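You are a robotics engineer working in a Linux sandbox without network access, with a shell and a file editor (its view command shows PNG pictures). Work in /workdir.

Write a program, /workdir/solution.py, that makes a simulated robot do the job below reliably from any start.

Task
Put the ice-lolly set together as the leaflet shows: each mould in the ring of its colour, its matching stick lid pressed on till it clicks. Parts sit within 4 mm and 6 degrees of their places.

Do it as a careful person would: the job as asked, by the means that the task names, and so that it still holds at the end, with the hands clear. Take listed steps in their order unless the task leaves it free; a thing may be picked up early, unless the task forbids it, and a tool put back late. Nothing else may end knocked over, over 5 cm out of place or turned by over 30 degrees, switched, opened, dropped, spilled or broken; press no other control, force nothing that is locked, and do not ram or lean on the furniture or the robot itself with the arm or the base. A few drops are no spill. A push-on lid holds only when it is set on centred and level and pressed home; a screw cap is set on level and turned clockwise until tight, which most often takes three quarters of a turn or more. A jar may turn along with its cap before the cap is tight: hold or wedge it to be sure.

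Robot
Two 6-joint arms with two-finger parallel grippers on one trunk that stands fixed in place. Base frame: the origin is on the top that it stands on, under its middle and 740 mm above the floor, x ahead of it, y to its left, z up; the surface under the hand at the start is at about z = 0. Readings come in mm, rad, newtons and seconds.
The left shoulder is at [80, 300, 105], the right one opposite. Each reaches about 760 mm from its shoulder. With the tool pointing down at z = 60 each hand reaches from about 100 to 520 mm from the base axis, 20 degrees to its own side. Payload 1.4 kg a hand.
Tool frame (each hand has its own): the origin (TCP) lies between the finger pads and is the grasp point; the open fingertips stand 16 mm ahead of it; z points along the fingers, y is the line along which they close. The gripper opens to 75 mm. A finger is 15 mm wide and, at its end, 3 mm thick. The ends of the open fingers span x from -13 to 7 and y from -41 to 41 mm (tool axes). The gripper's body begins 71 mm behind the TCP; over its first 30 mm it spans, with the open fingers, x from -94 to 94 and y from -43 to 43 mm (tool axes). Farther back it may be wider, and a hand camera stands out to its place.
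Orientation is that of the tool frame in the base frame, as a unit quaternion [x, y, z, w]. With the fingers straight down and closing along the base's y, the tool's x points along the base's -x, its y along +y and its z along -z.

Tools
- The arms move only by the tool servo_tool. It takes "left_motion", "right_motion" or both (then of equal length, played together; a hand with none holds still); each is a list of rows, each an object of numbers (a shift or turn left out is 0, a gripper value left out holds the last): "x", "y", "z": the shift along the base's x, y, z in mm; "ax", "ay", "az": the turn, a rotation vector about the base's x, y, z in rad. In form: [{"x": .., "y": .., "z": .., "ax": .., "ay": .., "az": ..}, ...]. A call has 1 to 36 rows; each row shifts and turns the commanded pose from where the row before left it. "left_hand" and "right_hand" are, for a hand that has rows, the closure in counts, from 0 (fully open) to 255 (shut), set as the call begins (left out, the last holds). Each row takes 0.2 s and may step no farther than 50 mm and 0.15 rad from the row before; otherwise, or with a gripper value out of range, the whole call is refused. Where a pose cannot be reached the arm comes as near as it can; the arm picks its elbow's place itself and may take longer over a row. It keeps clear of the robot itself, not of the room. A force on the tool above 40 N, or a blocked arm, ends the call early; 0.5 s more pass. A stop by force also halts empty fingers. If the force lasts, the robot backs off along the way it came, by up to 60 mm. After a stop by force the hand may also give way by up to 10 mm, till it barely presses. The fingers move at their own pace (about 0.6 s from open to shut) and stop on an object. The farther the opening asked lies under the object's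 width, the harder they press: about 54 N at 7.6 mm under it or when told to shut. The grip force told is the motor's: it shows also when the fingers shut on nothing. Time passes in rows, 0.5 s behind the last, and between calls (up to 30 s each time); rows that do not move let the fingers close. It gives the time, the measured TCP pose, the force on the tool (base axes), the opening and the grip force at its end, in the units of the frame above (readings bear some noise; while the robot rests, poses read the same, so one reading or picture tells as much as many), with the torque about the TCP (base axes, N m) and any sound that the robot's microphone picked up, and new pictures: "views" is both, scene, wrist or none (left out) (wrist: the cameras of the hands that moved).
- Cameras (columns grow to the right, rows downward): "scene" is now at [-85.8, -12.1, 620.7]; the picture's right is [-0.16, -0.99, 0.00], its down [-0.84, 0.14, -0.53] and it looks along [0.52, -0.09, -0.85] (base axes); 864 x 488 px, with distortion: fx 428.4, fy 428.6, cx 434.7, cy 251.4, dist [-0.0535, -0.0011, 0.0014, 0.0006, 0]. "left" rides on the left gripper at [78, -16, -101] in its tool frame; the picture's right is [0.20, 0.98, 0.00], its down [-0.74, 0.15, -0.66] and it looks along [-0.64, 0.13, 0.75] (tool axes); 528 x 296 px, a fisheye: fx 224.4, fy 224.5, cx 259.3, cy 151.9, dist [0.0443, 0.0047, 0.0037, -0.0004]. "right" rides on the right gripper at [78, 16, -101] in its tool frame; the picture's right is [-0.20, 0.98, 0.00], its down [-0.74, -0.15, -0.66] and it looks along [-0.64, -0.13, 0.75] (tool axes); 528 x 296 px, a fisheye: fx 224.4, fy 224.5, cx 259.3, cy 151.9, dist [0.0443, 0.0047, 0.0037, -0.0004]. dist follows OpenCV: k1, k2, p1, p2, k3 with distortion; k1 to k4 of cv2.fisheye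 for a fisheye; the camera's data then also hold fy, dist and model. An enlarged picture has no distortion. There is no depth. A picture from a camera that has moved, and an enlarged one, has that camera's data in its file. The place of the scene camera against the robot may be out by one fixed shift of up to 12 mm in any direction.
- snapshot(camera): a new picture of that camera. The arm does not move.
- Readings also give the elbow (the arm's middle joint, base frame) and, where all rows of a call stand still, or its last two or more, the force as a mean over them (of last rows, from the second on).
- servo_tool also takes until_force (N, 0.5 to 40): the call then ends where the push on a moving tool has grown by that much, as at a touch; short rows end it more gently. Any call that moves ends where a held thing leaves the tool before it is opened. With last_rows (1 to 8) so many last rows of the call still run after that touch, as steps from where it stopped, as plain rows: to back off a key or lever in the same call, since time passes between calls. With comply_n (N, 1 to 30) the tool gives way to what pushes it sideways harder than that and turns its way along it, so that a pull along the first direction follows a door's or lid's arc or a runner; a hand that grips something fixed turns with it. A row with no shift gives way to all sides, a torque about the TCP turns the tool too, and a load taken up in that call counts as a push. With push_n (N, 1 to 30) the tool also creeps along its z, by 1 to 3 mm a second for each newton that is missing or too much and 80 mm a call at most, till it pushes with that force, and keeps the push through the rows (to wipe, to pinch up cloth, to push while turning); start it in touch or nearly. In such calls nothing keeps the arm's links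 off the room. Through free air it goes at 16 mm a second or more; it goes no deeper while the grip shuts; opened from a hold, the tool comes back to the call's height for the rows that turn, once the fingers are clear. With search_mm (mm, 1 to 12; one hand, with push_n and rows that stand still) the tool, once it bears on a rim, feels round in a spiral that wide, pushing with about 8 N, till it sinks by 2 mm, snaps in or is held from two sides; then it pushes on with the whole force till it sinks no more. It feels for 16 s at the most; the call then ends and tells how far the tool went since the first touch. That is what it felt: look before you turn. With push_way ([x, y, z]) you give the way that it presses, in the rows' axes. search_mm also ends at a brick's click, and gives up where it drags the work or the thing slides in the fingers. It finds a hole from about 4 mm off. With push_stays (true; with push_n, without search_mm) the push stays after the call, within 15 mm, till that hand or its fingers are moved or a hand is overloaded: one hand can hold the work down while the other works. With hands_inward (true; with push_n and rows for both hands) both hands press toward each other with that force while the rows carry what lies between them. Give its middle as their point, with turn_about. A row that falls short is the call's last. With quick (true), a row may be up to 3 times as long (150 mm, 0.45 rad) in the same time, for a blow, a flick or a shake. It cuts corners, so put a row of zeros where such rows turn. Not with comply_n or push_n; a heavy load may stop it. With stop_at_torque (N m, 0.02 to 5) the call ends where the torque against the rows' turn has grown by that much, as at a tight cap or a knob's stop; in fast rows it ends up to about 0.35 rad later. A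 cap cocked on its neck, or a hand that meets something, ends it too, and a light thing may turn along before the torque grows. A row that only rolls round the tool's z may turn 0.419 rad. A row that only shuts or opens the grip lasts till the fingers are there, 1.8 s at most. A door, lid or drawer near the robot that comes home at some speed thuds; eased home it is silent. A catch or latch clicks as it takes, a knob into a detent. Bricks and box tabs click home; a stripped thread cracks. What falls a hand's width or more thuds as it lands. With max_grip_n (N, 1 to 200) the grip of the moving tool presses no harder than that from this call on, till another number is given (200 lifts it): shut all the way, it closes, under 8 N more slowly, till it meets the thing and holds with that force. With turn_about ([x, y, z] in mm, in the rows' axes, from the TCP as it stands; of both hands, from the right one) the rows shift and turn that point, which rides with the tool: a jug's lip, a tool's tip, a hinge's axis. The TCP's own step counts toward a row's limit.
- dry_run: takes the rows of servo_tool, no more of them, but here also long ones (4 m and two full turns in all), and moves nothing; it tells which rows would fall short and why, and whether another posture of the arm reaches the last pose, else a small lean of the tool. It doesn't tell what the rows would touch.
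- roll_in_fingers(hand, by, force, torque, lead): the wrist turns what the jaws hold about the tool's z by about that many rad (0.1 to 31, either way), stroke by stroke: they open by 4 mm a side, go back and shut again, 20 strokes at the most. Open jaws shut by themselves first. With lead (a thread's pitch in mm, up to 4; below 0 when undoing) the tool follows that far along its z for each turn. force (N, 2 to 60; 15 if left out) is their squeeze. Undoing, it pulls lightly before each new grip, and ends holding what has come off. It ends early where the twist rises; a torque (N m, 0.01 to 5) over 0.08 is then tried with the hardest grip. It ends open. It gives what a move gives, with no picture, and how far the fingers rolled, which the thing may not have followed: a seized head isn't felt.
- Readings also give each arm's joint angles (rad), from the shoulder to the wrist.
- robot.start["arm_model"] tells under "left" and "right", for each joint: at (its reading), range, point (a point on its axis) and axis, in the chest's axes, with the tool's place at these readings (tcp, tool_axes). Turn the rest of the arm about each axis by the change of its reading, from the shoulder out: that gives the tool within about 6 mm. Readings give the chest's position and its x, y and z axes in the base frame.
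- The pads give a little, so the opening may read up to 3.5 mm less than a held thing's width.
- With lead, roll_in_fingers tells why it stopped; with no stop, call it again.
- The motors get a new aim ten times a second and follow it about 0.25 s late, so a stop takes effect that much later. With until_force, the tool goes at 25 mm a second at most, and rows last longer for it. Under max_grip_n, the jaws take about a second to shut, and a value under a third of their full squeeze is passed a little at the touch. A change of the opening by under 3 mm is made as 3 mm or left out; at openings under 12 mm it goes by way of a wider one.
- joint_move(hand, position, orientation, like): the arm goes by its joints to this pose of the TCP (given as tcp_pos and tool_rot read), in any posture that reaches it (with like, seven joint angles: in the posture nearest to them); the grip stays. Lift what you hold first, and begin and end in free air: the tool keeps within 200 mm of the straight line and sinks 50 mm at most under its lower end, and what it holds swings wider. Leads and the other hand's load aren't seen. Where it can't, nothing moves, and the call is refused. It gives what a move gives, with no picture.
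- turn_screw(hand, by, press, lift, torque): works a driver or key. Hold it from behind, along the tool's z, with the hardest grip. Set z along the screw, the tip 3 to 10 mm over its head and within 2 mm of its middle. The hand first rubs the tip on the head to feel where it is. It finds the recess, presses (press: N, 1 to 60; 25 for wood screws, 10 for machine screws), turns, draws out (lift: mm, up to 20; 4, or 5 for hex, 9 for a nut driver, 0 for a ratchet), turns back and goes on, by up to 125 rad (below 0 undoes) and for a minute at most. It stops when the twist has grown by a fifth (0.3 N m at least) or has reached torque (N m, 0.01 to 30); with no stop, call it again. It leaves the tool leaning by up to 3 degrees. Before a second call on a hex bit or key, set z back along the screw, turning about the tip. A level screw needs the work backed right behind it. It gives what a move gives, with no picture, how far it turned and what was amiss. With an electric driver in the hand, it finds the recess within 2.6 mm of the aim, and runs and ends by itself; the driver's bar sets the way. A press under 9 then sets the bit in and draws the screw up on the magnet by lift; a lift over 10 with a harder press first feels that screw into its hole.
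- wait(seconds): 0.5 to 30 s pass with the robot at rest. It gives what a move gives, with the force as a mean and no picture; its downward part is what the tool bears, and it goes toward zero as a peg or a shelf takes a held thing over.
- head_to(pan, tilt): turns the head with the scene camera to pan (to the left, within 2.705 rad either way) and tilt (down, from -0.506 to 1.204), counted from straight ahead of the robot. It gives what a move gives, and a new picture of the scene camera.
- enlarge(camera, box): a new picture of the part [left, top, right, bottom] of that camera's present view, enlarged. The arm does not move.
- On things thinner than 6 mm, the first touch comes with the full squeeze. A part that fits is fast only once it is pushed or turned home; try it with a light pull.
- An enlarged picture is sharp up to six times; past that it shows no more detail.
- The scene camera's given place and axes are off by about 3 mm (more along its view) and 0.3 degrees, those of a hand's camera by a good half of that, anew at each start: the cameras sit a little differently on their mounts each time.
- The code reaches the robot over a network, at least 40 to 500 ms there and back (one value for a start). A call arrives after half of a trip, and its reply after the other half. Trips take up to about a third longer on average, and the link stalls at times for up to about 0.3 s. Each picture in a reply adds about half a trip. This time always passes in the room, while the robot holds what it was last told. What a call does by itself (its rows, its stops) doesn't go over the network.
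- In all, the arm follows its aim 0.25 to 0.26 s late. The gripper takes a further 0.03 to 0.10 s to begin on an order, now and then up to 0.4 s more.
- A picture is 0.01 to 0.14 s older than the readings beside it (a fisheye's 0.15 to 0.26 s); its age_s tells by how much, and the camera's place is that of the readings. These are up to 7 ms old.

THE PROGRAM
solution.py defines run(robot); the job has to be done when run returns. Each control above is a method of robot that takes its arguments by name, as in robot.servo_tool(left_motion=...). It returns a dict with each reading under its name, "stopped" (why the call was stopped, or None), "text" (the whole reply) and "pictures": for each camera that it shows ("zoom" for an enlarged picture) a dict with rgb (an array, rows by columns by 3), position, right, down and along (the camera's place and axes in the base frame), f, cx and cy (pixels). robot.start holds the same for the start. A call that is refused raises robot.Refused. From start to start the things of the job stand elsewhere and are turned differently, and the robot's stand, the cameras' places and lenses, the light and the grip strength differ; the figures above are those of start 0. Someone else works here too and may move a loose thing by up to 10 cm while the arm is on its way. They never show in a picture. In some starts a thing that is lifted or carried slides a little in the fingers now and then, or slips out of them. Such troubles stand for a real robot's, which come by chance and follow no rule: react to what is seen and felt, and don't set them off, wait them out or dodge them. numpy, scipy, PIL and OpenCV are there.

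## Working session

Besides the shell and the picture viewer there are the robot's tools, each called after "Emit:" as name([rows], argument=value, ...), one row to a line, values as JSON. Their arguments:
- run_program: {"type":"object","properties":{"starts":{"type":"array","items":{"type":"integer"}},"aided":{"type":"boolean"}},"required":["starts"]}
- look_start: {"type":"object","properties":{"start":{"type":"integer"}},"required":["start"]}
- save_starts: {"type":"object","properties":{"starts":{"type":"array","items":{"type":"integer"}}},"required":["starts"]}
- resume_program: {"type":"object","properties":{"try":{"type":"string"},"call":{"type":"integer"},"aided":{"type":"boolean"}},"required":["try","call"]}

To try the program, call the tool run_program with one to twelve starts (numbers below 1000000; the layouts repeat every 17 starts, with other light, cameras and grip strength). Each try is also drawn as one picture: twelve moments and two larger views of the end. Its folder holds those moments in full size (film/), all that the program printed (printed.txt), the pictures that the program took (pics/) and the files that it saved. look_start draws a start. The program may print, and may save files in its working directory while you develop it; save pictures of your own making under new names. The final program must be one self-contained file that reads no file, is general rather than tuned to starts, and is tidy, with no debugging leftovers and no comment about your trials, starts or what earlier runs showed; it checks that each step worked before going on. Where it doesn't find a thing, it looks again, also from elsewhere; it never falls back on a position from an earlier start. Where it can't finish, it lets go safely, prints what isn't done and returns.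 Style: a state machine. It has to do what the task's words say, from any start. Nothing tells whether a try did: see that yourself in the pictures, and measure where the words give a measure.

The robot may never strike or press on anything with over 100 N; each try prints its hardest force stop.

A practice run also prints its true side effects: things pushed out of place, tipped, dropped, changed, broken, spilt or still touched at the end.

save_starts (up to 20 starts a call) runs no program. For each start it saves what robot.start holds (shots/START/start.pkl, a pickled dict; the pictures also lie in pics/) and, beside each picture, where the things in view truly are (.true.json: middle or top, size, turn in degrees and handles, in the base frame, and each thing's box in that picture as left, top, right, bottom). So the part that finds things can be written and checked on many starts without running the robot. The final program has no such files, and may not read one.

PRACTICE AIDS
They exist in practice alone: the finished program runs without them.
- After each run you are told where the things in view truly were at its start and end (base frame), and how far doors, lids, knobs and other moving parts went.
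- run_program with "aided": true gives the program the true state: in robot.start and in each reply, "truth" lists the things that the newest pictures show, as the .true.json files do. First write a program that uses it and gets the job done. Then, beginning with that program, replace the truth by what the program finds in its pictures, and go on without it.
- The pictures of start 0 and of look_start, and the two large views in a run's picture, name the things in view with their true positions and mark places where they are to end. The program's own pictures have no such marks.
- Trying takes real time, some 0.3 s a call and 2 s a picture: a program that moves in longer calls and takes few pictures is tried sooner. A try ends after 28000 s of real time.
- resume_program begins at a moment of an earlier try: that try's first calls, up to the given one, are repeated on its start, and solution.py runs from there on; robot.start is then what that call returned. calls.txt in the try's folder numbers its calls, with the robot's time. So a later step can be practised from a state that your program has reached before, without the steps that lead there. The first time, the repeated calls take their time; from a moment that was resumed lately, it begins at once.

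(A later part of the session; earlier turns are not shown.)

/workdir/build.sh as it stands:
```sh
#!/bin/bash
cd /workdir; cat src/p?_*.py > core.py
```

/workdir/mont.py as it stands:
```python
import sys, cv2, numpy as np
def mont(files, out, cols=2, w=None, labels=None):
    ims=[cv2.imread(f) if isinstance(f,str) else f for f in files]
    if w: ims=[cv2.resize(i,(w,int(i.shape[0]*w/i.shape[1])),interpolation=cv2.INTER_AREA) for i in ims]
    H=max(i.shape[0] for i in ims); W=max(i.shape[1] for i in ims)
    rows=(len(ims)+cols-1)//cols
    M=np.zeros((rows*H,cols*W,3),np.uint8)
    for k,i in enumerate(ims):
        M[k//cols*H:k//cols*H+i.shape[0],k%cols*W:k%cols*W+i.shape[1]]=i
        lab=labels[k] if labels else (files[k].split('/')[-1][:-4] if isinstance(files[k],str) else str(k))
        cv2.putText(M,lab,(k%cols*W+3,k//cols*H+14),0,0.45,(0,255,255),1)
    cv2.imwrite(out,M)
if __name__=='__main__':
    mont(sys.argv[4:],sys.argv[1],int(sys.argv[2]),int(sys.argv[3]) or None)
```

```bash
cd /workdir && sed -n 1,280p src/p7_job.py
```

```text
# ---------------------------------------------------------------------------
# The job
# ---------------------------------------------------------------------------

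# The leaflet's steps, each a kind of part and the colours that it may take in any order.
STEPS = [("plate", (None,))] + [(kind, row) for kind in ("mould", "lid") for row in (COLOURS[:3], COLOURS[3:])]
PARTS = [(kind, colour) for kind, colours in STEPS for colour in colours]
RACKS = (("mould rack", 1), ("lid rack", -1))
GRIP_FORCE = {"plate": 200, "mould": 30, "lid": 200}
PRESS_FORCES = (7, 13, 18, 24, 30)
HEAD = {"pan": -0.12, "tilt": 0.97}
HEAD_ASIDE = ({"pan": -0.9, "tilt": 1.05}, {"pan": 0.75, "tilt": 1.05})
IN_HAND = (4, 4, 4, 0.15, 0.15, 0.15)
LEVEL = (4, 4, 2, 0.004, 0.004, 0.02)
STANDING = (4, 4, 0.3, 0.004, 0.004, 0.02)
MOST_TROUBLES, MOST_LOOKS, MOST_CARRIES = 30, 14, 9


def carried(tool, old, new, round_part):
    """The tool pose that follows a part from one pose to another; a round part's turn about its axis is left out."""
    turn = turn_from_to(old[:3, 2], new[:3, 2]) if round_part else rotvec(new @ inv(old))
    return shifted(turned(tool, turn, old[:3, 3]), new[:3, 3] - old[:3, 3])


def extent(members, margin):
    """Points that bound the members with a margin."""
    corners = np.vstack([points for _, shape, T in members for points in shape.corners(T, 8)])
    return np.vstack([corners + margin * way for way in np.vstack([np.eye(3), -np.eye(3)])])


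def at(part, T, distance, angle):
    return alike(part.T, T, distance, angle) and (part.shape or apart(part.T, T)[1] < angle)


class Job:
    """The state machine. Each state is a method that returns the next one."""

    def __init__(self, robot):
        self.robot = robot
        self.arms = [Arm(robot, hand) for hand in HANDS]
        self.things = [Thing("robot", HERE)]
        self.planner = Planner(self.arms, self.things)
        self.white = self.lens = None
        self.level = HERE
        self.part = self.seat = self.arm = self.take = self.put = self.hold = None
        self.to_seat = False
        self.clicked = set()        # the colours whose lids have clicked home
        self.way_back = []          # tool poses that lead the working hand back into free space
        self.visited = []           # postures from which a hand has looked since the last carry
        self.unseen = NOTHING       # places where a missing part may still be
        self.troubles = self.searches = self.retries = 0
        self.carries = dict.fromkeys(PARTS, 0)

    def run(self, state):
        while state:
            try:
                state = state()
            except (Trouble, self.robot.Refused) as trouble:
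                print(f"{state.__name__}: {trouble}")
                self.troubles += 1
                state = self.recover if self.troubles < MOST_TROUBLES else self.give_up

    # What is known

    def known(self, kind, colour=None):
        return next((thing for thing in self.things if (thing.kind, thing.colour) == (kind, colour)), None)

    def note(self, thing):
        if thing:
            self.things[:] = [other for other in self.things if other.name != thing.name] + [thing]

    def seat_of(self, kind, colour):
        plate = self.known("plate")
        plate_T = plate.T if kind != "plate" and plate and plate.seated else self.known("stand").T @ pose(PLATE_TOP * EZ)
        return plate_T if kind == "plate" else plate_T @ pose((*RINGS[colour], MOULD_TOP - PLATE_TOP))

    def set_before(self, last):
        """The members of the set as it will stand up to the end of that part's step, without the part."""
        count = 1 + next(k for k, (kind, colours) in enumerate(STEPS) if kind == last.kind and last.colour in colours)
        return members_of([Thing(kind, self.seat_of(kind, colour), colour) for kind, colours in STEPS[:count]
                           for colour in colours if (kind, colour) != (last.kind, last.colour)])

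    def undone(self):
        return [name for name in PARTS if not (self.known(*name) and self.known(*name).seated)]

    def loose(self):
        """The parts that are still to be seated and have not been given up, in the leaflet's order."""
        return [self.known(*name) for name in self.undone() if self.known(*name) and self.carries[name] < MOST_CARRIES]

    def next_step(self):
        undone = self.undone()
        ready = [part for part in self.loose()
                 if {"plate": None, "mould": PARTS[0], "lid": ("mould", part.colour)}[part.kind] not in undone]
        steps = ([part for part in ready if part.kind == kind and part.colour in colours] for kind, colours in STEPS)
        return next(filter(None, steps), [])

    # Moving and looking

    def go(self, arm, q, margin=25.0):
        holding = arm is self.arm and self.hold is not None
        load = apply(self.hold, self.part.skin()) if holding else NOTHING
        arm.sweep(self.planner.space(arm, self.part if holding else None).travel(q, load, margin))

    def park(self, keep=None):
        for arm in self.arms:
            if arm is not keep and norm(arm.target - PARK) > 0.2:
                self.go(arm, PARK)

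    def look_toward(self, points):
        """Takes a hand to a new posture from which it sees the most of the points. Tells which hand and which points."""
        choices = []
        for arm in self.arms:
            q, sizes = self.planner.space(arm).lookouts(points, 30.0)
            novelty = np.min([np.ones(len(q))] + [norm(arm.camera(q)[:, :3, 3] - eye) / 150 for eye in self.visited], 0)
            choices += zip(sizes.sum(1) * novelty, [arm] * len(q), q, sizes > 0)
        _, arm, q, seen = max(choices, key=lambda choice: choice[0], default=(0, None, None, [False]))
        if not np.any(seen):
            return None, seen
        self.park(keep=arm)
        self.go(arm, q, 30.0)
        self.visited.append(arm.camera()[:3, 3])
        return arm, seen

    def hidden_places(self):
        """Points just over the table that the scene camera does not see well."""
        points = np.array(list(product(np.arange(20, 780, 40), np.arange(-780, 640, 40), [28.0])))
        obstacles = Obstacles(members_of(self.things) + [member for arm in self.arms for member in arm.members()])
        points = points[obstacles.clearance(points[:, None], 0.0, 12.0) >= 12]
        lines = np.moveaxis(np.linspace(points, self.planner.eye, 50)[1:-12], 0, 1)
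        return points[(obstacles.clearance(lines, 0.0, 10.0) < 10) | ~self.lens.shows(self.lens.project(points), 10)]

    def scene_view(self, picture):
        return View(picture, self.white, self.level @ camera_pose(picture))

    def scene_close_up(self, points):
        pixels = self.lens.project(points)
        half = np.clip((np.ptp(pixels, axis=0) / (16, 9)).max() * np.array([8, 4.5]), (96, 54), self.lens.size / 2)
        middle = np.clip((pixels.min(0) + pixels.max(0)) / 2, half, self.lens.size - half)
        box = [int(n) for n in np.r_[middle - half, middle + half]]
        return self.scene_view(self.robot.enlarge(camera="scene", box=box)["pictures"]["zoom"])

    def mosaic(self):
        width, height = self.lens.size
        tile = np.array([304, 171])
        corners = product(np.linspace(0, width - tile[0], 3), np.linspace(0, height - tile[1], 3))
        boxes = [[int(n) for n in (*corner, *(corner + tile))] for corner in corners]
        return self.scene_view(stitch([self.robot.enlarge(camera="scene", box=box)["pictures"]["zoom"] for box in boxes]))

    def assess(self, thing, view, slack, reach=12.0):
        """The pose at which the view shows a thing that is expected nearby, and how well (0 if not at all)."""
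        others, floor = [other for other in self.things if other is not thing], -np.inf
        if thing.colour in self.clicked:
            thing = Thing("closed mould", thing.T, thing.colour)
            others = [other for other in others if other.colour != thing.colour]
        plate = self.known("plate")
        if thing.shape and plate and plate.seated and np.all(np.abs(apply(inv(plate.T), thing.middle())[:2]) < (110, 70)):
            floor = PLATE_TOP       # the steel below mirrors the part
        fit = fit_thing(thing, view, slack, reach, others, floor)
        if fit.count < 30 or fit.share < 0.28:
            return fit.T, 0.0
        if not thing.shape:
            return fit.T, fit.share
        sight = Sight(view, self.things, halo=int(3 * view.focal[0] / norm(thing.middle() - view.T[:3, 3])))
        shown, missing = sight.agreement(Thing(thing.kind, fit.T), view.mask(thing.colour))
        return fit.T, (missing < 0.3 * shown) * (shown - 2 * missing) * (0.3 + 0.7 * fit.share)

    def measured(self, thing, view, slack):
        T, merit = self.assess(thing, view, slack)
        return T if merit > 0 else None

    def locate(self, thing, view, slack):
        T = self.measured(thing, view, slack)
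        if T is None:
            raise Trouble(f"the {thing.name} is not where it was")
        return T

    def find_missing(self, view):
        for kind, find in (("stand", find_stand), ("plate", find_plate)):
            if not self.known(kind):
                self.note(find(view))
        sight = Sight(view, self.things)
        for colour in COLOURS:
            self.things += sight.find_parts(colour, [kind for kind in KINDS if not self.known(kind, colour)])

    def take_stock(self, view):
        """Forgets what the view contradicts and finds what is missing."""
        for thing in (find_leaflet(view), find_basket(view), *(find_rack(view, *rack) for rack in RACKS)):
            self.note(thing)
        sight = Sight(view, self.things)
        self.things[:] = [thing for thing in self.things if sight.confirms(thing)]
        if self.part in self.things and not self.part.sure:
            T = self.measured(self.part, view, NEARBY)
            if T is not None:
                self.part.T, self.part.sure = T, True
        self.find_missing(view)

    def holding(self):
        return self.hold is not None and self.arm.gap > self.take.width - 4.5

    def measure_hold(self, also=()):
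        """Finds how the part lies in the hand, where it may have slid, and returns the view."""
        arm, part = self.arm, self.part
        if not self.holding():
            raise Trouble(f"the {part.name} is no longer in the hand")
        part.T = arm.tool() @ self.hold
        view = arm.look_closely(extent(part.placed() + list(also), 10))
        results = []
        for turn, reach, weight in ((0, 8, 1.15), (0, 21, 1), (0.3, 21, 1), (-0.3, 21, 1)):
            part.T = arm.tool() @ spin(1, turn) @ self.hold
            T, merit = self.assess(part, view, IN_HAND, reach)
            results.append((weight * merit, T))
        merit, part.T = max(results, key=lambda result: result[0])
        if merit == 0:
            raise Trouble(f"the {part.name} cannot be made out in the hand")
        self.hold = inv(arm.tool()) @ part.T
        return view

    def bring(self, T, height, **options):
        """Moves the held part to that height over a pose."""
        tool = self.arm.tool(self.arm.target)
        self.arm.glide(carried(tool, tool @ self.hold, shifted(T, height * EZ), self.part.shape), **options)
        self.part.T = self.arm.tool() @ self.hold

    def hover(self, T, height):
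        self.bring(T, height)
        self.arm.settle()
        self.part.T = self.arm.tool() @ self.hold

    def lower(self, T, height, step=5.0):
        """Lowers the held part to that height over a pose and makes sure that it has not landed on something."""
        self.bring(T, height, step=step, until_force=14)
        if self.arm.miss()[2] < -4.3 or norm(self.arm.miss()[:2]) > 8:
            raise Trouble(f"the {self.part.name} did not go down into its place")

    # States

    def begin(self):
        """Raises the arms out of the scene camera's sight, sets that camera true and finds everything."""
        for arm in self.arms:
            raised = arm.q - (0, 0.35, 0, 0, 0, 0)
            arm.sweep([raised, np.r_[PARK[0], raised[1:]], PARK])
        picture = self.robot.head_to(**HEAD)["pictures"]["scene"]
        self.white = white_of(picture["rgb"])
        self.lens = self.scene_view(picture)
        view = self.mosaic()
        told = view.T
        view.T = levelling(view, list(filter(None, (find_rack(view, *rack) for rack in RACKS)))) @ view.T
        view.T = centring(view) @ view.T
        self.level = view.T @ inv(told)
        self.lens.T = self.level @ self.lens.T
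        self.planner.eye = view.T[:3, 3]
        self.note(find_table(view))
        self.take_stock(view)
        return self.calibrate

    def calibrate(self):
        """Shows each hand's camera the things on its side of the table from several postures."""
        points = np.array([apply(T, shape.height.max() * EZ) for thing in self.things if thing.sure
                           for colour, shape, T in thing.placed() if colour in COLOURS])
        for arm in self.arms:
            self.park(keep=arm)
            own = points[np.argsort(norm(points - ARM_BASE[arm.hand] - 300 * EX))[:6 if arm.hand == "left" else 12]]
            visited, doubt = [], 32.0
            while len(visited) < 5 or doubt > 8:
                if len(visited) == 12:
                    raise Trouble(f"the {arm.hand} arm could not be calibrated")
                margin = 30 + doubt
                q, seen = self.planner.space(arm).lookouts(own, margin)
                novelty = np.min([norm((q - old) * (1.5, 1.5, 1.5, 1, 1, 0.6)) for old in visited or [PARK]], 0)
                visited.append(q[np.argmax(np.minimum(seen.sum(1), 5) * np.minimum(novelty, 1.5 if visited else 0.1))])
                self.go(arm, visited[-1], margin)
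                miss = arm.learn(arm.look(), self.things, doubt)
                doubt = np.clip(max(1.5 * miss, 0.6 * doubt), 7, 32)
        return self.check

    def check(self):
        """Makes sure with the scene camera that everything is where it is believed to be."""
        self.park()
```

```bash
cd /workdir && sed -n 281,545p src/p7_job.py; cat t_parts.py; cat lg.sh lt.sh
```

```text
        sight = Sight(self.scene_view(self.robot.snapshot(camera="scene")["pictures"]["scene"]), self.things)
        return self.choose if all(sight.confirms(thing) for thing in self.things) else self.survey

    def survey(self):
        self.park()
        self.take_stock(self.mosaic())
        return self.choose

    def search(self):
        """Looks for missing things, first with the head turned aside, then with the hands' cameras."""
        self.searches += 1
        if self.searches <= len(HEAD_ASIDE):
            self.park()
            self.robot.head_to(**HEAD_ASIDE[self.searches - 1])
            view = self.mosaic()
            self.robot.head_to(**HEAD)
            self.unseen = self.hidden_places()
            self.unseen = self.unseen[~(view.shows(view.project(self.unseen), 30) & (self.unseen[:, 0] > 200)
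                                        & ~self.lens.shows(self.lens.project(self.unseen), 10))]
        else:
            arm, seen = self.look_toward(self.unseen)
            if not arm:
                self.searches = MOST_LOOKS
                return self.survey
            view, self.unseen = arm.look(), self.unseen[~seen]
        self.find_missing(view)
        return self.choose

    def inspect(self):
        """Has a hand's camera look at a part that the scene camera has not made out."""
        part = self.part
        arm, _ = self.look_toward(apply(part.T, part.skin(30.0)))
        if not arm or len(self.visited) > 3 + self.searches:
            part.sure = True
            return self.choose
        arm.learn(arm.look(), self.things, 7.0)
        view = arm.look_closely(extent(part.placed(), 35))
        self.things.remove(part)
        self.find_missing(view)
        return self.choose

    def choose(self):
        """Decides what to do next: find, inspect, clear away or seat a part."""
        if self.known("stand") and all(self.known(*name) for name in PARTS):
            self.searches = 0
        elif self.searches < MOST_LOOKS:
            return self.search
        step = self.next_step() if self.known("stand") else []
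        if not step:
            return self.finish
        for part in self.loose():
            if not part.sure and (part in step or self.crowds_set(part)):
                self.part = part
                return self.inspect
        for part in self.loose():
            if self.crowds_set(part) and not part.cleared and part is not step[0]:
                part.cleared, built = True, self.set_before(part)
                if self.planner.pick_risk(part, built) > self.planner.pick_risk(part) + 2 * REGRIP_RISK:
                    if self.adopt(part, lambda seat: self.planner.aside(part, seat, built)):
                        return self.reach
        for part in step:
            if self.adopt(part, lambda seat: self.planner.to_seat(part, seat)):
                return self.reach
        for part, other in product(step, self.loose()):
            if other is not part and other.shape and norm(other.middle() - part.middle()) < 160:
                room = [(None, Round([(150, 150), (0, 150)]), pose(part.middle() * (1, 1, 0)))]
                if self.adopt(other, lambda seat: self.planner.aside(other, seat, room + self.set_before(other))):
                    return self.reach
        self.carries[step[0].kind, step[0].colour] += MOST_CARRIES / 3
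        step[0].sure = not step[0].shape
        raise Trouble(f"no way to take the {step[0].name}")

    def crowds_set(self, part):
        return part.shape and Obstacles(self.known("stand").placed()).clearance(part.middle()[None], 0.0, 130.0) < 130

    def adopt(self, part, plan):
        """Makes a carry of a part the present one, if there is one."""
        seat = self.seat_of(part.kind, part.colour)
        move = plan(seat)
        if move:
            self.part, self.seat, self.take, self.put, self.arm = part, seat, move.take, move.put, move.take.arm
            self.to_seat, self.retries, self.visited = move.put.part_T is seat, 0, []
            self.carries[part.kind, part.colour] += 1
        return move

    def reach(self):
        """Brings the open hand before the part and looks at it closely."""
        arm, part, take = self.arm, self.part, self.take
        self.park(keep=arm)
        arm.set_fingers(take.opening())
        self.go(arm, arm.solve(shifted(take.tool, take.empty[-1]))[0])
        arm.settle(5.0)
        arm.learn(arm.look(), self.things, 7.0)
        part.sure = part.seated = part.cleared = False
        part.T = self.locate(part, arm.look_closely(extent(part.placed(), 14)), NEARBY)
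        take.tool = carried(take.tool, take.part_T, part.T, part.shape)
        return self.grasp

    def grasp(self):
        """Takes the part and lifts it."""
        arm, part, take = self.arm, self.part, self.take
        self.way_back = [shifted(take.tool, shift) for shift in take.empty]
        self.planner.failed.append(take.tool)
        arm.glide(*self.way_back[::-1], take.tool, until_force=15)
        arm.settle()
        arm.set_fingers(0, GRIP_FORCE[part.kind])
        if not take.width - 4.5 < arm.gap < take.width + 3.5:
            raise Trouble(f"the fingers closed to {arm.gap} mm on the {part.name}")
        arm.opening, arm.clicks, self.hold, self.way_back = take.width, 0, inv(take.tool) @ part.T, []
        if part.colour in self.clicked or part.kind == "mould" and alike(take.part_T, self.seat, 8, 0.2):
            self.put = take
            return self.straighten
        arm.glide(*[shifted(take.tool, shift) for shift in take.loaded])
        self.measure_hold()
        self.planner.failed.pop()
        return self.carry

    def carry(self):
        """Takes the part to where it is to be put down, as it now lies in the hand."""
        arm, part = self.arm, self.part
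        put = self.planner.stance_for(arm, part, self.hold, self.take.width, self.put.part_T, WORST_RISK)
        if not put:
            return self.unload
        self.put, planned = put, self.hold
        self.go(arm, arm.solve(shifted(put.tool, put.loaded[-1]))[0])
        self.measure_hold()
        if not alike(self.hold, planned, 5, 0.1):
            return self.carry
        self.way_back = [shifted(put.tool, shift) for shift in put.loaded]
        if not self.to_seat:
            return self.lay_down
        return {"plate": self.seat_plate, "mould": self.seat_mould, "lid": self.seat_lid}[part.kind]

    def unload(self):
        """Finds a place nearby where the part in the hand can be laid down."""
        arm, part = self.arm, self.part
        spots = sorted(islice(free_spots(part, self.things, [], self.planner.eye), 300),
                       key=lambda T: norm(T[:3, 3] - arm.tool()[:3, 3]))
        for limit, T in product((GOOD_RISK / 2, WORST_RISK), spots):
            put = self.planner.stance_for(arm, part, self.hold, self.take.width, T, limit)
            if put:
                self.put, self.to_seat = put, False
                return self.carry
        raise Trouble(f"there is no place for the {part.name}")

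    def lay_down(self):
        put = self.put
        tool = carried(put.tool, put.tool @ self.hold, put.part_T, self.part.shape)
        self.arm.settle()
        self.arm.glide(*[shifted(tool, shift) for shift in put.loaded[::-1]], shifted(tool, 1.0 * EZ))
        return self.release

    def seat_plate(self):
        """Lines the plate up with the pins as the scene camera sees both, and lowers it."""
        plate, target = self.part, self.seat
        holes = PIN_X * np.outer((-1, 1), EX)
        for _ in range(5):
            self.hover(target, 25)
            seen = self.locate(plate, self.scene_close_up(extent(plate.placed(), 10)), (5, 5, 0.3, 0.002, 0.002, 0.03))
            target = plate.T @ inv(seen) @ self.seat
            if norm((apply(seen, holes) - apply(self.seat, holes))[:, :2]).max() < 1.5:
                break
        self.lower(target, 1, step=4)
        self.measure_hold()
        if not alike(plate.T, target, 6, 0.05):
            raise Trouble("the plate did not go down over the pins")
        return self.release

    def seat_mould(self):
        """Lines the mould up with its ring as the hand's camera sees both, and lowers it without pushing."""
        mould, plate = self.part, self.known("plate")
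        self.hover(self.seat, 54)
        view = self.measure_hold([member for member in plate.placed() if member[0] == mould.colour])
        target = self.locate(plate, view, LEVEL) @ inv(plate.T) @ self.seat
        self.hover(target, 47)
        self.lower(target, 2)
        return self.release

    def seat_lid(self):
        """Lines the lid up with its mould as the hand's camera sees both, and sets it in."""
        mould = self.known("mould", self.part.colour)
        self.hover(mould.T, 60)
        target = self.locate(mould, self.measure_hold(mould.placed()), LEVEL)
        self.hover(target, 13)
        self.lower(target, 0, step=3)
        return self.press

    def press(self):
        """Presses the lid straight down, harder and harder, until it clicks."""
        arm, lid = self.arm, self.part
        for before, force in zip((0,) + PRESS_FORCES, PRESS_FORCES):
            arm.push(lid.T[:3, 3], before, force)
            if arm.clicks or arm.force[2] > 28:
                break
        arm.push(lid.T[:3, 3], force, 0)
        if not arm.clicks:
            raise Trouble(f"the {lid.name} did not click")
        return self.release

    def straighten(self):
        """Lifts a mould that leans in its ring a little and stands it upright."""
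        target = shifted(self.seat, self.part.T[:3, 3] - self.take.part_T[:3, 3])
        self.hover(target, 5)
        self.lower(target, 1.5)
        return self.release

    def release(self):
        arm, part = self.arm, self.part
        if arm.clicks and part.kind == "lid":
            self.clicked.add(part.colour)
        tool = arm.tool(arm.target)
        part.T = self.seat if self.to_seat else self.put.part_T
        self.hold, self.way_back = None, [shifted(tool, shift) for shift in self.put.empty]
        arm.set_fingers(self.put.opening())
        arm.glide(*self.way_back)
        self.way_back = []
        return self.verify

    def verify(self):
        """Measures with the scene camera where the part has come to rest."""
        part = self.part
        self.park()
        view = self.scene_close_up(extent(part.placed(), 15))
        T = self.measured(part, view, STANDING if self.to_seat and part.shape else NEARBY)
        if T is None:
            return self.survey
        part.T, part.sure = T, True
        part.seated = self.to_seat and at(part, self.seat, 3.0, 0.03)
        if part.colour in self.clicked:
            self.known("mould", part.colour).T = T
        return self.check

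    def recover(self):
        """Backs away. A part that is still in the hand gets one more try and is then laid down."""
        if self.hold is not None and self.arm.clicks and self.part.kind == "lid":
            return self.release
        way_back, self.way_back = self.way_back, []
        if self.hold is not None and not self.holding():
            self.things.remove(self.part)
            self.hold = None
        if way_back:
            if not self.holding():
                self.arm.set_fingers(self.take.opening())
            self.arm.glide(*way_back)
        if not self.holding():
            return self.survey
        self.retries += 1
        return self.carry if self.retries == 1 else self.unload

    def give_up(self):
        return None

    def finish(self):
        self.park()
        for kind, colour in self.undone():
            print(f"not done: the {Thing(kind, HERE, colour).name} is not in its place")
        return None


def run(robot):
    job = Job(robot)
    job.run(job.begin)
from sv import *
import time
from dv import overlay
from mont import mont
from multiprocessing import Pool
cv2.setNumThreads(1)
def one(s):
    st,r,m=survey(s); v=View(m,white_of(m['rgb']),camera_pose(m)); tr=truth(s); t0=time.time()
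    v.T=levelling(v,[find_rack(v,'mould rack',1),find_rack(v,'lid rack',-1)])@v.T
    D=pickle.load(open('cams.pkl','rb'))[s]@inv(v.T)
    things=[t for t in (find_table(v),find_leaflet(v),find_basket(v),find_rack(v,'mould rack',1),find_rack(v,'lid rack',-1),find_stand(v),find_plate(v)) if t]
    t1=time.time(); S=Sight(v,things); parts=[]
    for c in COLOURS: parts+=S.find_parts(c,SHAPES)
    out=f'{s} t={t1-t0:.1f},{time.time()-t1:.1f} n={len(parts)} dz={np.round(apply(D,[[370,250,0],[370,-350,0],[550,0,0]])[:,2],1)}'
    for p in parts:
        o=tr.get(p.colour+(' lolly mould' if p.kind=='mould' else ' stick lid'))
        if not o: out+=f' {p.name}?'; continue
        e=apply(D,p.middle())-o['centre']; tl=np.degrees(np.arccos(p.T[2,2]))-o['tilt']
        if norm(e)>3.5 or abs(tl)>3 or not p.sure: out+=f' | {p.name} {np.round(e)} {tl:.0f} {"" if p.sure else "UNSURE"}'
    pickle.dump((v.T,things+parts),open(f'v/world{s}.pkl','wb'))
    return out
if __name__=='__main__':
    ss=[int(a) for a in sys.argv[1:]] or range(17)
    with Pool(2) as P:
        for o in P.imap(one,ss): print(o)
#!/bin/bash
# lg.sh run start [width]: log without plain moves
grep -v "^   #[^*]*$" /workdir/runs/$1_start$2/log.txt | cut -c1-${3:-200}
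#!/bin/bash
# lt.sh run start [width]: plans, troubles and results only
grep -E "PLAN|^!!|VERIFIED|  rests|NOT CONF|found|Traceback|Error|^> (search|unload|give_up)" /workdir/runs/$1_start$2/log.txt | sed -E 's/ ways .*//; s/np.float64//g' | cut -c1-${3:-150}
```

```bash
cd /workdir && sed -i 's/S.find_parts(c,SHAPES)/S.find_parts(c,KINDS)/' t_parts.py && ./build.sh && time python3 t_parts.py
```

```text
0 t=2.2,10.1 n=12 dz=[-0.4 -0.6 -0.4] | yellow lid [ 0. -2. -0.] 2 UNSURE
1 t=2.1,8.7 n=12 dz=[-0.5 -1.2 -0.4] | yellow lid [ 1. -0. -1.] 1 UNSURE | purple lid [ 0.  0. -1.] 0 UNSURE | green lid [-4.  1. -3.] -9 UNSURE
2 t=1.9,8.0 n=12 dz=[ 0.5 -0.6  0.3] | red lid [ 10. -10.  -7.] -41 UNSURE | purple lid [ 1. -2. -1.] -0 UNSURE
3 t=2.1,8.2 n=12 dz=[ 0.2  0.2 -0. ]
4 t=1.8,9.7 n=12 dz=[ 0.5 -0.1 -0.5] | yellow lid [-14.  10.   6.] 42 UNSURE
5 t=1.9,8.4 n=12 dz=[ 0.  -0.6 -0.6] | orange lid [-0. -0. -0.] 0 UNSURE
6 t=1.9,9.4 n=12 dz=[-1.3  0.8  0.1]
7 t=2.0,8.1 n=12 dz=[-0.7  0.1  0.5] | yellow lid [ 13. -11.  -6.] -41 UNSURE
8 t=1.9,7.8 n=12 dz=[-0.9  0.3 -0.9]
9 t=1.9,7.6 n=12 dz=[-0.4 -0.9 -0.4] | yellow lid [-6.  6.  6.] 0 UNSURE | purple lid [ 1. -0. -1.] 1 UNSURE
10 t=2.2,9.6 n=12 dz=[-1.1 -1.   0.3]
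11 t=2.3,7.7 n=12 dz=[-0.   0.6 -0.1]
12 t=2.0,7.3 n=12 dz=[-0.5 -0.3 -0.3] | blue lid [ 0. -0. -0.] 1 UNSURE
13 t=1.9,8.7 n=12 dz=[-0.2 -0.2 -0.6] | yellow lid [-0. -1. -0.] 1 UNSURE | blue mould [ 0.  0. -1.] 3 
14 t=1.8,7.8 n=12 dz=[-0.4  0.1 -0.4]
15 t=1.8,8.6 n=12 dz=[-1.3 -1.4 -0.1]
16 t=1.7,8.0 n=12 dz=[-0.5 -1.  -1.1] | red lid [ 1.  1. -1.] 1 UNSURE | purple lid [ 2.  0. -1.] -1 UNSURE
real	1m33.309s
user	2m56.004s
sys	0m2.600s
```

Emit:
run_program(starts=[3,14], aided=true)

```text
start 3: the program ran to its end; ended at 1015 s after 468 calls; force stops 0; side effects: none; picture: runs/023_start3/film.png
truly, at the start (base frame, mm): steel lolly stand middle [351.0, -1.0, 34.0], turned 169.0 degrees; white rack plate middle [204.0, -303.0, 25.0], turned -90.0 degrees; green lolly mould middle [451.0, 339.0, 51.0], turned -43.0 degrees; purple lolly mould middle [456.0, 230.0, 51.0], turned 78.0 degrees; orange lolly mould middle [419.0, 161.0, 51.0], turned -140.0 degrees; yellow lolly mould middle [189.0, 376.0, 51.0], turned 124.0 degrees; red lolly mould middle [175.0, 234.0, 51.0], turned -69.0 degrees; blue lolly mould middle [280.0, 195.0, 51.0], turned -90.0 degrees; blue stick lid middle [445.0, -156.0, 24.0], turned 114.0 degrees; yellow stick lid middle [573.0, -418.0, 24.0], turned -109.0 degrees; red stick lid middle [404.0, -399.0, 56.0], turned -100.0 degrees; orange stick lid middle [357.0, -229.0, 56.0], turned -100.0 degrees; green stick lid middle [343.0, -308.0, 56.0], turned -100.0 degrees; purple stick lid middle [330.0, -386.0, 56.0], turned -100.0 degrees; right mould board middle [297.0, -300.0, 32.0], turned -100.0 degrees; left mould board middle [325.0, 275.0, 22.0], turned -90.0 degrees
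truly, at the end (base frame, mm): steel lolly stand middle [351.0, -1.0, 34.0], turned 169.0 degrees; white rack plate middle [352.0, -1.0, 67.0], turned 169.0 degrees; green lolly mould middle [424.0, 33.0, 55.0], turned -93.0 degrees; purple lolly mould middle [298.0, 56.0, 55.0], turned 39.0 degrees; orange lolly mould middle [342.0, -47.0, 55.0], turned -177.0 degrees; yellow lolly mould middle [279.0, -34.0, 55.0], turned -30.0 degrees; red lolly mould middle [405.0, -58.0, 55.0], turned -143.0 degrees; blue lolly mould middle [361.0, 43.0, 55.0], turned -116.0 degrees; blue stick lid middle [361.0, 43.0, 89.0], turned 179.0 degrees; yellow stick lid middle [279.0, -34.0, 89.0], turned -29.0 degrees; red stick lid middle [405.0, -58.0, 89.0], turned -31.0 degrees; orange stick lid middle [342.0, -47.0, 89.0], turned -37.0 degrees; green stick lid middle [424.0, 33.0, 89.0], turned 4.0 degrees; purple stick lid middle [298.0, 56.0, 89.0], turned 19.0 degrees
calls 468 undone 0 carries 17 troubles 1 real 541s cpu 46s

start 14: the program ran to its end; ended at 1318 s after 677 calls; force stops 0; side effects: none; picture: runs/023_start14/film.png
truly, at the start (base frame, mm): steel lolly stand middle [270.0, -52.0, 34.0], turned -87.0 degrees; white rack plate middle [222.0, -385.0, 25.0], turned 99.0 degrees; green lolly mould middle [469.0, 308.0, 51.0], turned -39.0 degrees; purple lolly mould middle [458.0, 386.0, 51.0], turned -33.0 degrees; orange lolly mould middle [476.0, 109.0, 43.0], turned -160.0 degrees; yellow lolly mould middle [217.0, 326.0, 51.0], turned -152.0 degrees; red lolly mould middle [218.0, 243.0, 51.0], turned -179.0 degrees; blue lolly mould middle [427.0, 241.0, 51.0], turned -12.0 degrees; blue stick lid middle [450.0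, 40.0, 24.0], turned 53.0 degrees; yellow stick lid middle [476.0, -578.0, 24.0], turned 148.0 degrees; red stick lid middle [369.0, -540.0, 24.0], turned -107.0 degrees; orange stick lid middle [444.0, -160.0, 24.0], turned -161.0 degrees; green stick lid middle [372.0, -335.0, 56.0], turned -90.0 degrees; purple stick lid middle [372.0, -415.0, 56.0], turned -90.0 degrees; left mould board middle [325.0, 275.0, 22.0], turned -90.0 degrees; right mould board middle [325.0, -335.0, 32.0], turned -90.0 degrees
truly, at the end (base frame, mm): steel lolly stand middle [270.0, -52.0, 34.0], turned -87.0 degrees; white rack plate middle [270.0, -52.0, 67.0], turned -87.0 degrees; green lolly mould middle [222.0, 10.0, 55.0], turned -106.0 degrees; purple lolly mould middle [228.0, -119.0, 55.0], turned -171.0 degrees; orange lolly mould middle [316.0, -49.0, 55.0], turned -166.0 degrees; yellow lolly mould middle [320.0, -114.0, 55.0], turned -162.0 degrees; red lolly mould middle [314.0, 14.0, 55.0], turned 101.0 degrees; blue lolly mould middle [225.0, -55.0, 55.0], turned -134.0 degrees; blue stick lid middle [225.0, -55.0, 89.0], turned -66.0 degrees; yellow stick lid middle [320.0, -114.0, 89.0], turned 114.0 degrees; red stick lid middle [314.0, 14.0, 89.0], turned 109.0 degrees; orange stick lid middle [316.0, -49.0, 89.0], turned 172.0 degrees; green stick lid middle [222.0, 10.0, 89.0], turned -14.0 degrees; purple stick lid middle [228.0, -119.0, 89.0], turned 1.0 degrees
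calls 677 undone 0 carries 28 troubles 10 real 772s cpu 79s
```

```bash
cd /workdir && ./lt.sh 023 3 130 | grep -v VERIFIED; echo; ./lt.sh 023 14 130
```

```text
  PLAN plate [ 204.4 -302.7   13.5] t0 right w8.0 lean 22 at [-0.  0. 20.] to SEAT t0
  PLAN yellow mould [189.4 376.2  50.3] t1 left w42.0 lean 30 at [ 0.  0. -7.] to SEAT t0
!! seat_mould Trouble('the yellow mould did not go down into its place')
  PLAN orange mould [419.7 161.1  50.2] t0 left w42.0 lean 30 at [-0.  0. -7.] to SEAT t0
  PLAN red mould [175.4 234.   50.3] t1 right w42.0 lean 45 at [ 0.  0. -7.] to SEAT t0
  PLAN purple mould [456.4 230.3  50.4] t1 left w42.0 lean 30 at [ 0.  0. -7.] to SEAT t0
  PLAN blue mould [280.8 195.3  50.4] t0 left w42.0 lean 30 at [ 0.  0. -7.] to SEAT t0
  rests blue mould [367.4  34.3  54.2] t0
  PLAN blue mould [367.4  34.3  54.2] t0 right w42.0 lean 30 at [ 0.  0. -7.] to SEAT t0
  PLAN green mould [451.7 339.3  50.3] t1 left w42.0 lean 30 at [-0. -0. -7.] to SEAT t0
  PLAN yellow lid [ 572.7 -417.2   24. ] t112 right w8.0 lean -75 at [ -7.5  -4.3 -25.7] to [171.1  67.4  20.3] t71
  rests yellow lid [173.1  72.8  15.6] t71
  PLAN yellow lid [173.1  72.8  15.6] t71 left w16.0 lean 68 at [ 0. -0. 22.] to SEAT t0
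  PLAN orange lid [ 357.4 -228.6   55.9] t0 right w16.0 lean 30 at [ 0. -0. 28.] to SEAT t0
  PLAN red lid [ 404.3 -398.8   56. ] t0 right w16.0 lean 30 at [ 0.  0. 28.] to SEAT t0
  PLAN purple lid [ 330.5 -386.3   55.9] t0 right w16.0 lean 30 at [ 0.  0. 28.] to SEAT t0
  PLAN blue lid [ 444.9 -156.1   24. ] t112 left w8.0 lean -60 at [ -7.5   2.  -23.5] to [149.1  36.3  20.3] t71
> unload blue lid call 383
  rests blue lid [ 270.6 -207.8   32.5] t113
  PLAN blue lid [ 270.6 -207.8   32.5] t113 right w8.0 lean -67 at [ -8.    2.2 -24.6] to [173.6  45.4  20.3] t71
  rests blue lid [173.5  51.7  18.2] t71
  PLAN blue lid [173.5  51.7  18.2] t71 left w16.0 lean 60 at [-0.  0. 22.] to SEAT t0
  PLAN green lid [ 343.7 -307.3   56.1] t0 right w16.0 lean 38 at [ 0. -0. 28.] to SEAT t0

  PLAN plate [ 222.4 -384.6   13.4] t0 right w8.0 lean 30 at [ 0.  0. 20.] to SEAT t0
  VERIFIED plate [271.1 -52.1  55.9] t0
  PLAN yellow mould [217.7 326.3  50.9] t1 left w42.0 lean 30 at [ 0.  0. -7.] to SEAT t0
  VERIFIED yellow mould [ 322.1 -115.6   54.3] t0
  PLAN orange mould [477.  109.3  42.4] t1 left w42.0 lean 30 at [-0. -0. -7.] to SEAT t0
  VERIFIED orange mould [318.9 -51.9  54.5] t0
  PLAN red mould [218.6 243.2  50.9] t1 left w42.0 lean 30 at [ 0.  0. -7.] to SEAT t0
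  VERIFIED red mould [313.5  13.6  54.5] t0
  PLAN purple mould [459.3 386.7  50.5] t1 left w42.0 lean 30 at [ 0. -0. -7.] to SEAT t0
!! carry Trouble('the left arm was stopped: stopped in row 1 (left hand): the held thing left the tool; the commanded pose is now 
  found purple mould [456.6 389.9  50.4] t1
  PLAN purple mould [456.6 389.9  50.4] t1 left w42.0 lean 30 at [ 0.  0. -7.] to SEAT t0
  VERIFIED purple mould [ 229.7 -120.6   54.3] t0
  PLAN blue mould [428.4 241.4  50.4] t0 left w42.0 lean 30 at [-0.  0. -7.] to SEAT t0
  VERIFIED blue mould [225.5 -56.7  54.4] t0
  PLAN green mould [470.4 308.6  50.3] t1 left w42.0 lean 30 at [-0.  0. -7.] to SEAT t0
  VERIFIED green mould [222.1   9.   54.6] t0
  PLAN yellow lid [ 476.2 -577.2   24. ] t113 right w8.0 lean -60 at [ -6.8   3.9 -23.5] to [ 206.5 -525.3   20.3] t71
  rests yellow lid [ 199.  -525.4   17.2] t70
  PLAN yellow lid [ 199.  -525.4   17.2] t70 right w16.0 lean 38 at [-3.  0. 26.] to SEAT t0
  VERIFIED yellow lid [ 320.8 -114.4   88.7] t0
  PLAN orange lid [ 444.3 -159.5   24.1] t113 right w8.0 lean -83 at [ -8.6   2.3 -26.8] to [ 231.9 -355.4   28.3] t71
  rests orange lid [ 235.9 -348.5   24.4] t72
  PLAN orange lid [ 235.9 -348.5   24.4] t72 right w16.0 lean 38 at [-3. -0. 26.] to SEAT t0
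!! carry Trouble('the right arm was stopped: stopped in row 22 (right hand): the held thing left the tool; the commanded pose is n
  found orange lid [ 269.  -391.2   32.1] t113
  PLAN orange lid [ 269.  -391.2   32.1] t113 right w8.0 lean -60 at [ -6.8   3.9 -23.5] to [ 142.3 -548.5   20.3] t71
  rests orange lid [ 146.8 -550.9   17.4] t70
  PLAN orange lid [ 146.8 -550.9   17.4] t70 right w16.0 lean 30 at [-2.5 -0.  26.3] to SEAT t0
  VERIFIED orange lid [317.5 -49.4  88.9] t0
  PLAN red lid [ 369.4 -539.5   24.2] t113 right w16.0 lean 113 at [-8.3 -0.  18.6] to [ 254.5 -535.7   20.3] t71
!! carry Trouble('the right arm was stopped: stopped in row 8 (right hand): the arm was blocked; the commanded pose is now the mea
  rests red lid [ 248.5 -537.8   15.5] t72
  PLAN red lid [ 248.5 -537.8   15.5] t72 right w16.0 lean 53 at [-4.  0. 25.] to SEAT t0
!! carry Trouble('the right arm was stopped: stopped in row 8 (right hand): the held thing left the tool; the commanded pose is no
  found red lid [ 218.  -492.5   24.1] t113
  PLAN red lid [ 218.  -492.5   24.1] t113 right w16.0 lean 112 at [-8.3  0.  18.6] to [ 397.  -530.7   20.3] t71
!! grasp Trouble('the right arm was stopped: stopped in row 3 (right hand): the arm was blocked (forearm on something outside); th
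  PLAN red lid [ 218.  -492.4   24.2] t113 right w43.0 lean 120 at [-4.3  0.  -2.5] to [ 137.8 -489.1   20.3] t71
!! grasp Trouble('the fingers closed to 36.9 mm on the red lid')
  PLAN red lid [ 216.9 -492.1   24.6] t113 right w8.0 lean 113 at [ -4.5  -1.2 -29.9] to [ 270.8 -396.9   29. ] t112
!! lay_down Trouble('the right arm was stopped: stopped in row 9 (right hand): the held thing left the tool; the commanded pose is
  found red lid [ 273.4 -392.2   32.1] t112
  PLAN red lid [ 273.4 -392.2   32.1] t112 right w16.0 lean 98 at [-8.9  0.  14.8] to [ 245.8 -391.9   28.3] t71
!! lay_down Trouble('the right arm was stopped: stopped in row 8 (right hand): the held thing left the tool; the commanded pose is
  found red lid [ 244.3 -381.5   28.5] t91
  PLAN red lid [ 244.3 -381.5   28.5] t91 right w16.0 lean 90 at [-5. -0. 22.] to [ 230.4 -362.6   28.3] t71
!! carry Trouble('the right arm was stopped: stopped in row 6 (right hand): the held thing left the tool; the commanded pose is no
  found red lid [ 267.4 -312.2   32.4] t113
  PLAN red lid [ 267.4 -312.2   32.4] t113 right w16.0 lean 120 at [-7.8  0.  17.5] to [ 226.7 -306.7   28.3] t71
  rests red lid [ 227.9 -315.2   24.9] t72
  PLAN red lid [ 227.9 -315.2   24.9] t72 right w16.0 lean 53 at [-3.4  2.  25. ] to SEAT t0
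  VERIFIED red lid [315.2  14.3  89.1] t0
  PLAN purple lid [ 372.6 -414.9   56. ] t0 right w16.0 lean 30 at [-0.  0. 28.] to SEAT t0
  VERIFIED purple lid [ 229.3 -119.3   88.8] t0
  PLAN blue lid [450.5  39.8  24.2] t113 left w16.0 lean 83 at [-8.9 -0.  17.2] to SEAT t0
!! carry Trouble('the left arm was stopped: stopped in row 5 (left hand): the held thing left the tool; the commanded pose is now 
  found blue lid [498.9  29.   24.1] t113
  PLAN blue lid [498.9  29.   24.1] t113 left w16.0 lean 97 at [-8.9  0.  14.8] to [461.   74.3  20.3] t71
  rests blue lid [455.8  80.8  17.4] t71
  PLAN blue lid [455.8  80.8  17.4] t71 right w16.0 lean 38 at [-2.6 -1.5 26. ] to SEAT t0
  VERIFIED blue lid [226.5 -55.7  88.9] t0
  PLAN green lid [ 372.6 -335.    56. ] t0 right w16.0 lean 30 at [-0.  0. 28.] to SEAT t0
  VERIFIED green lid [222.8   9.9  89.1] t0
```

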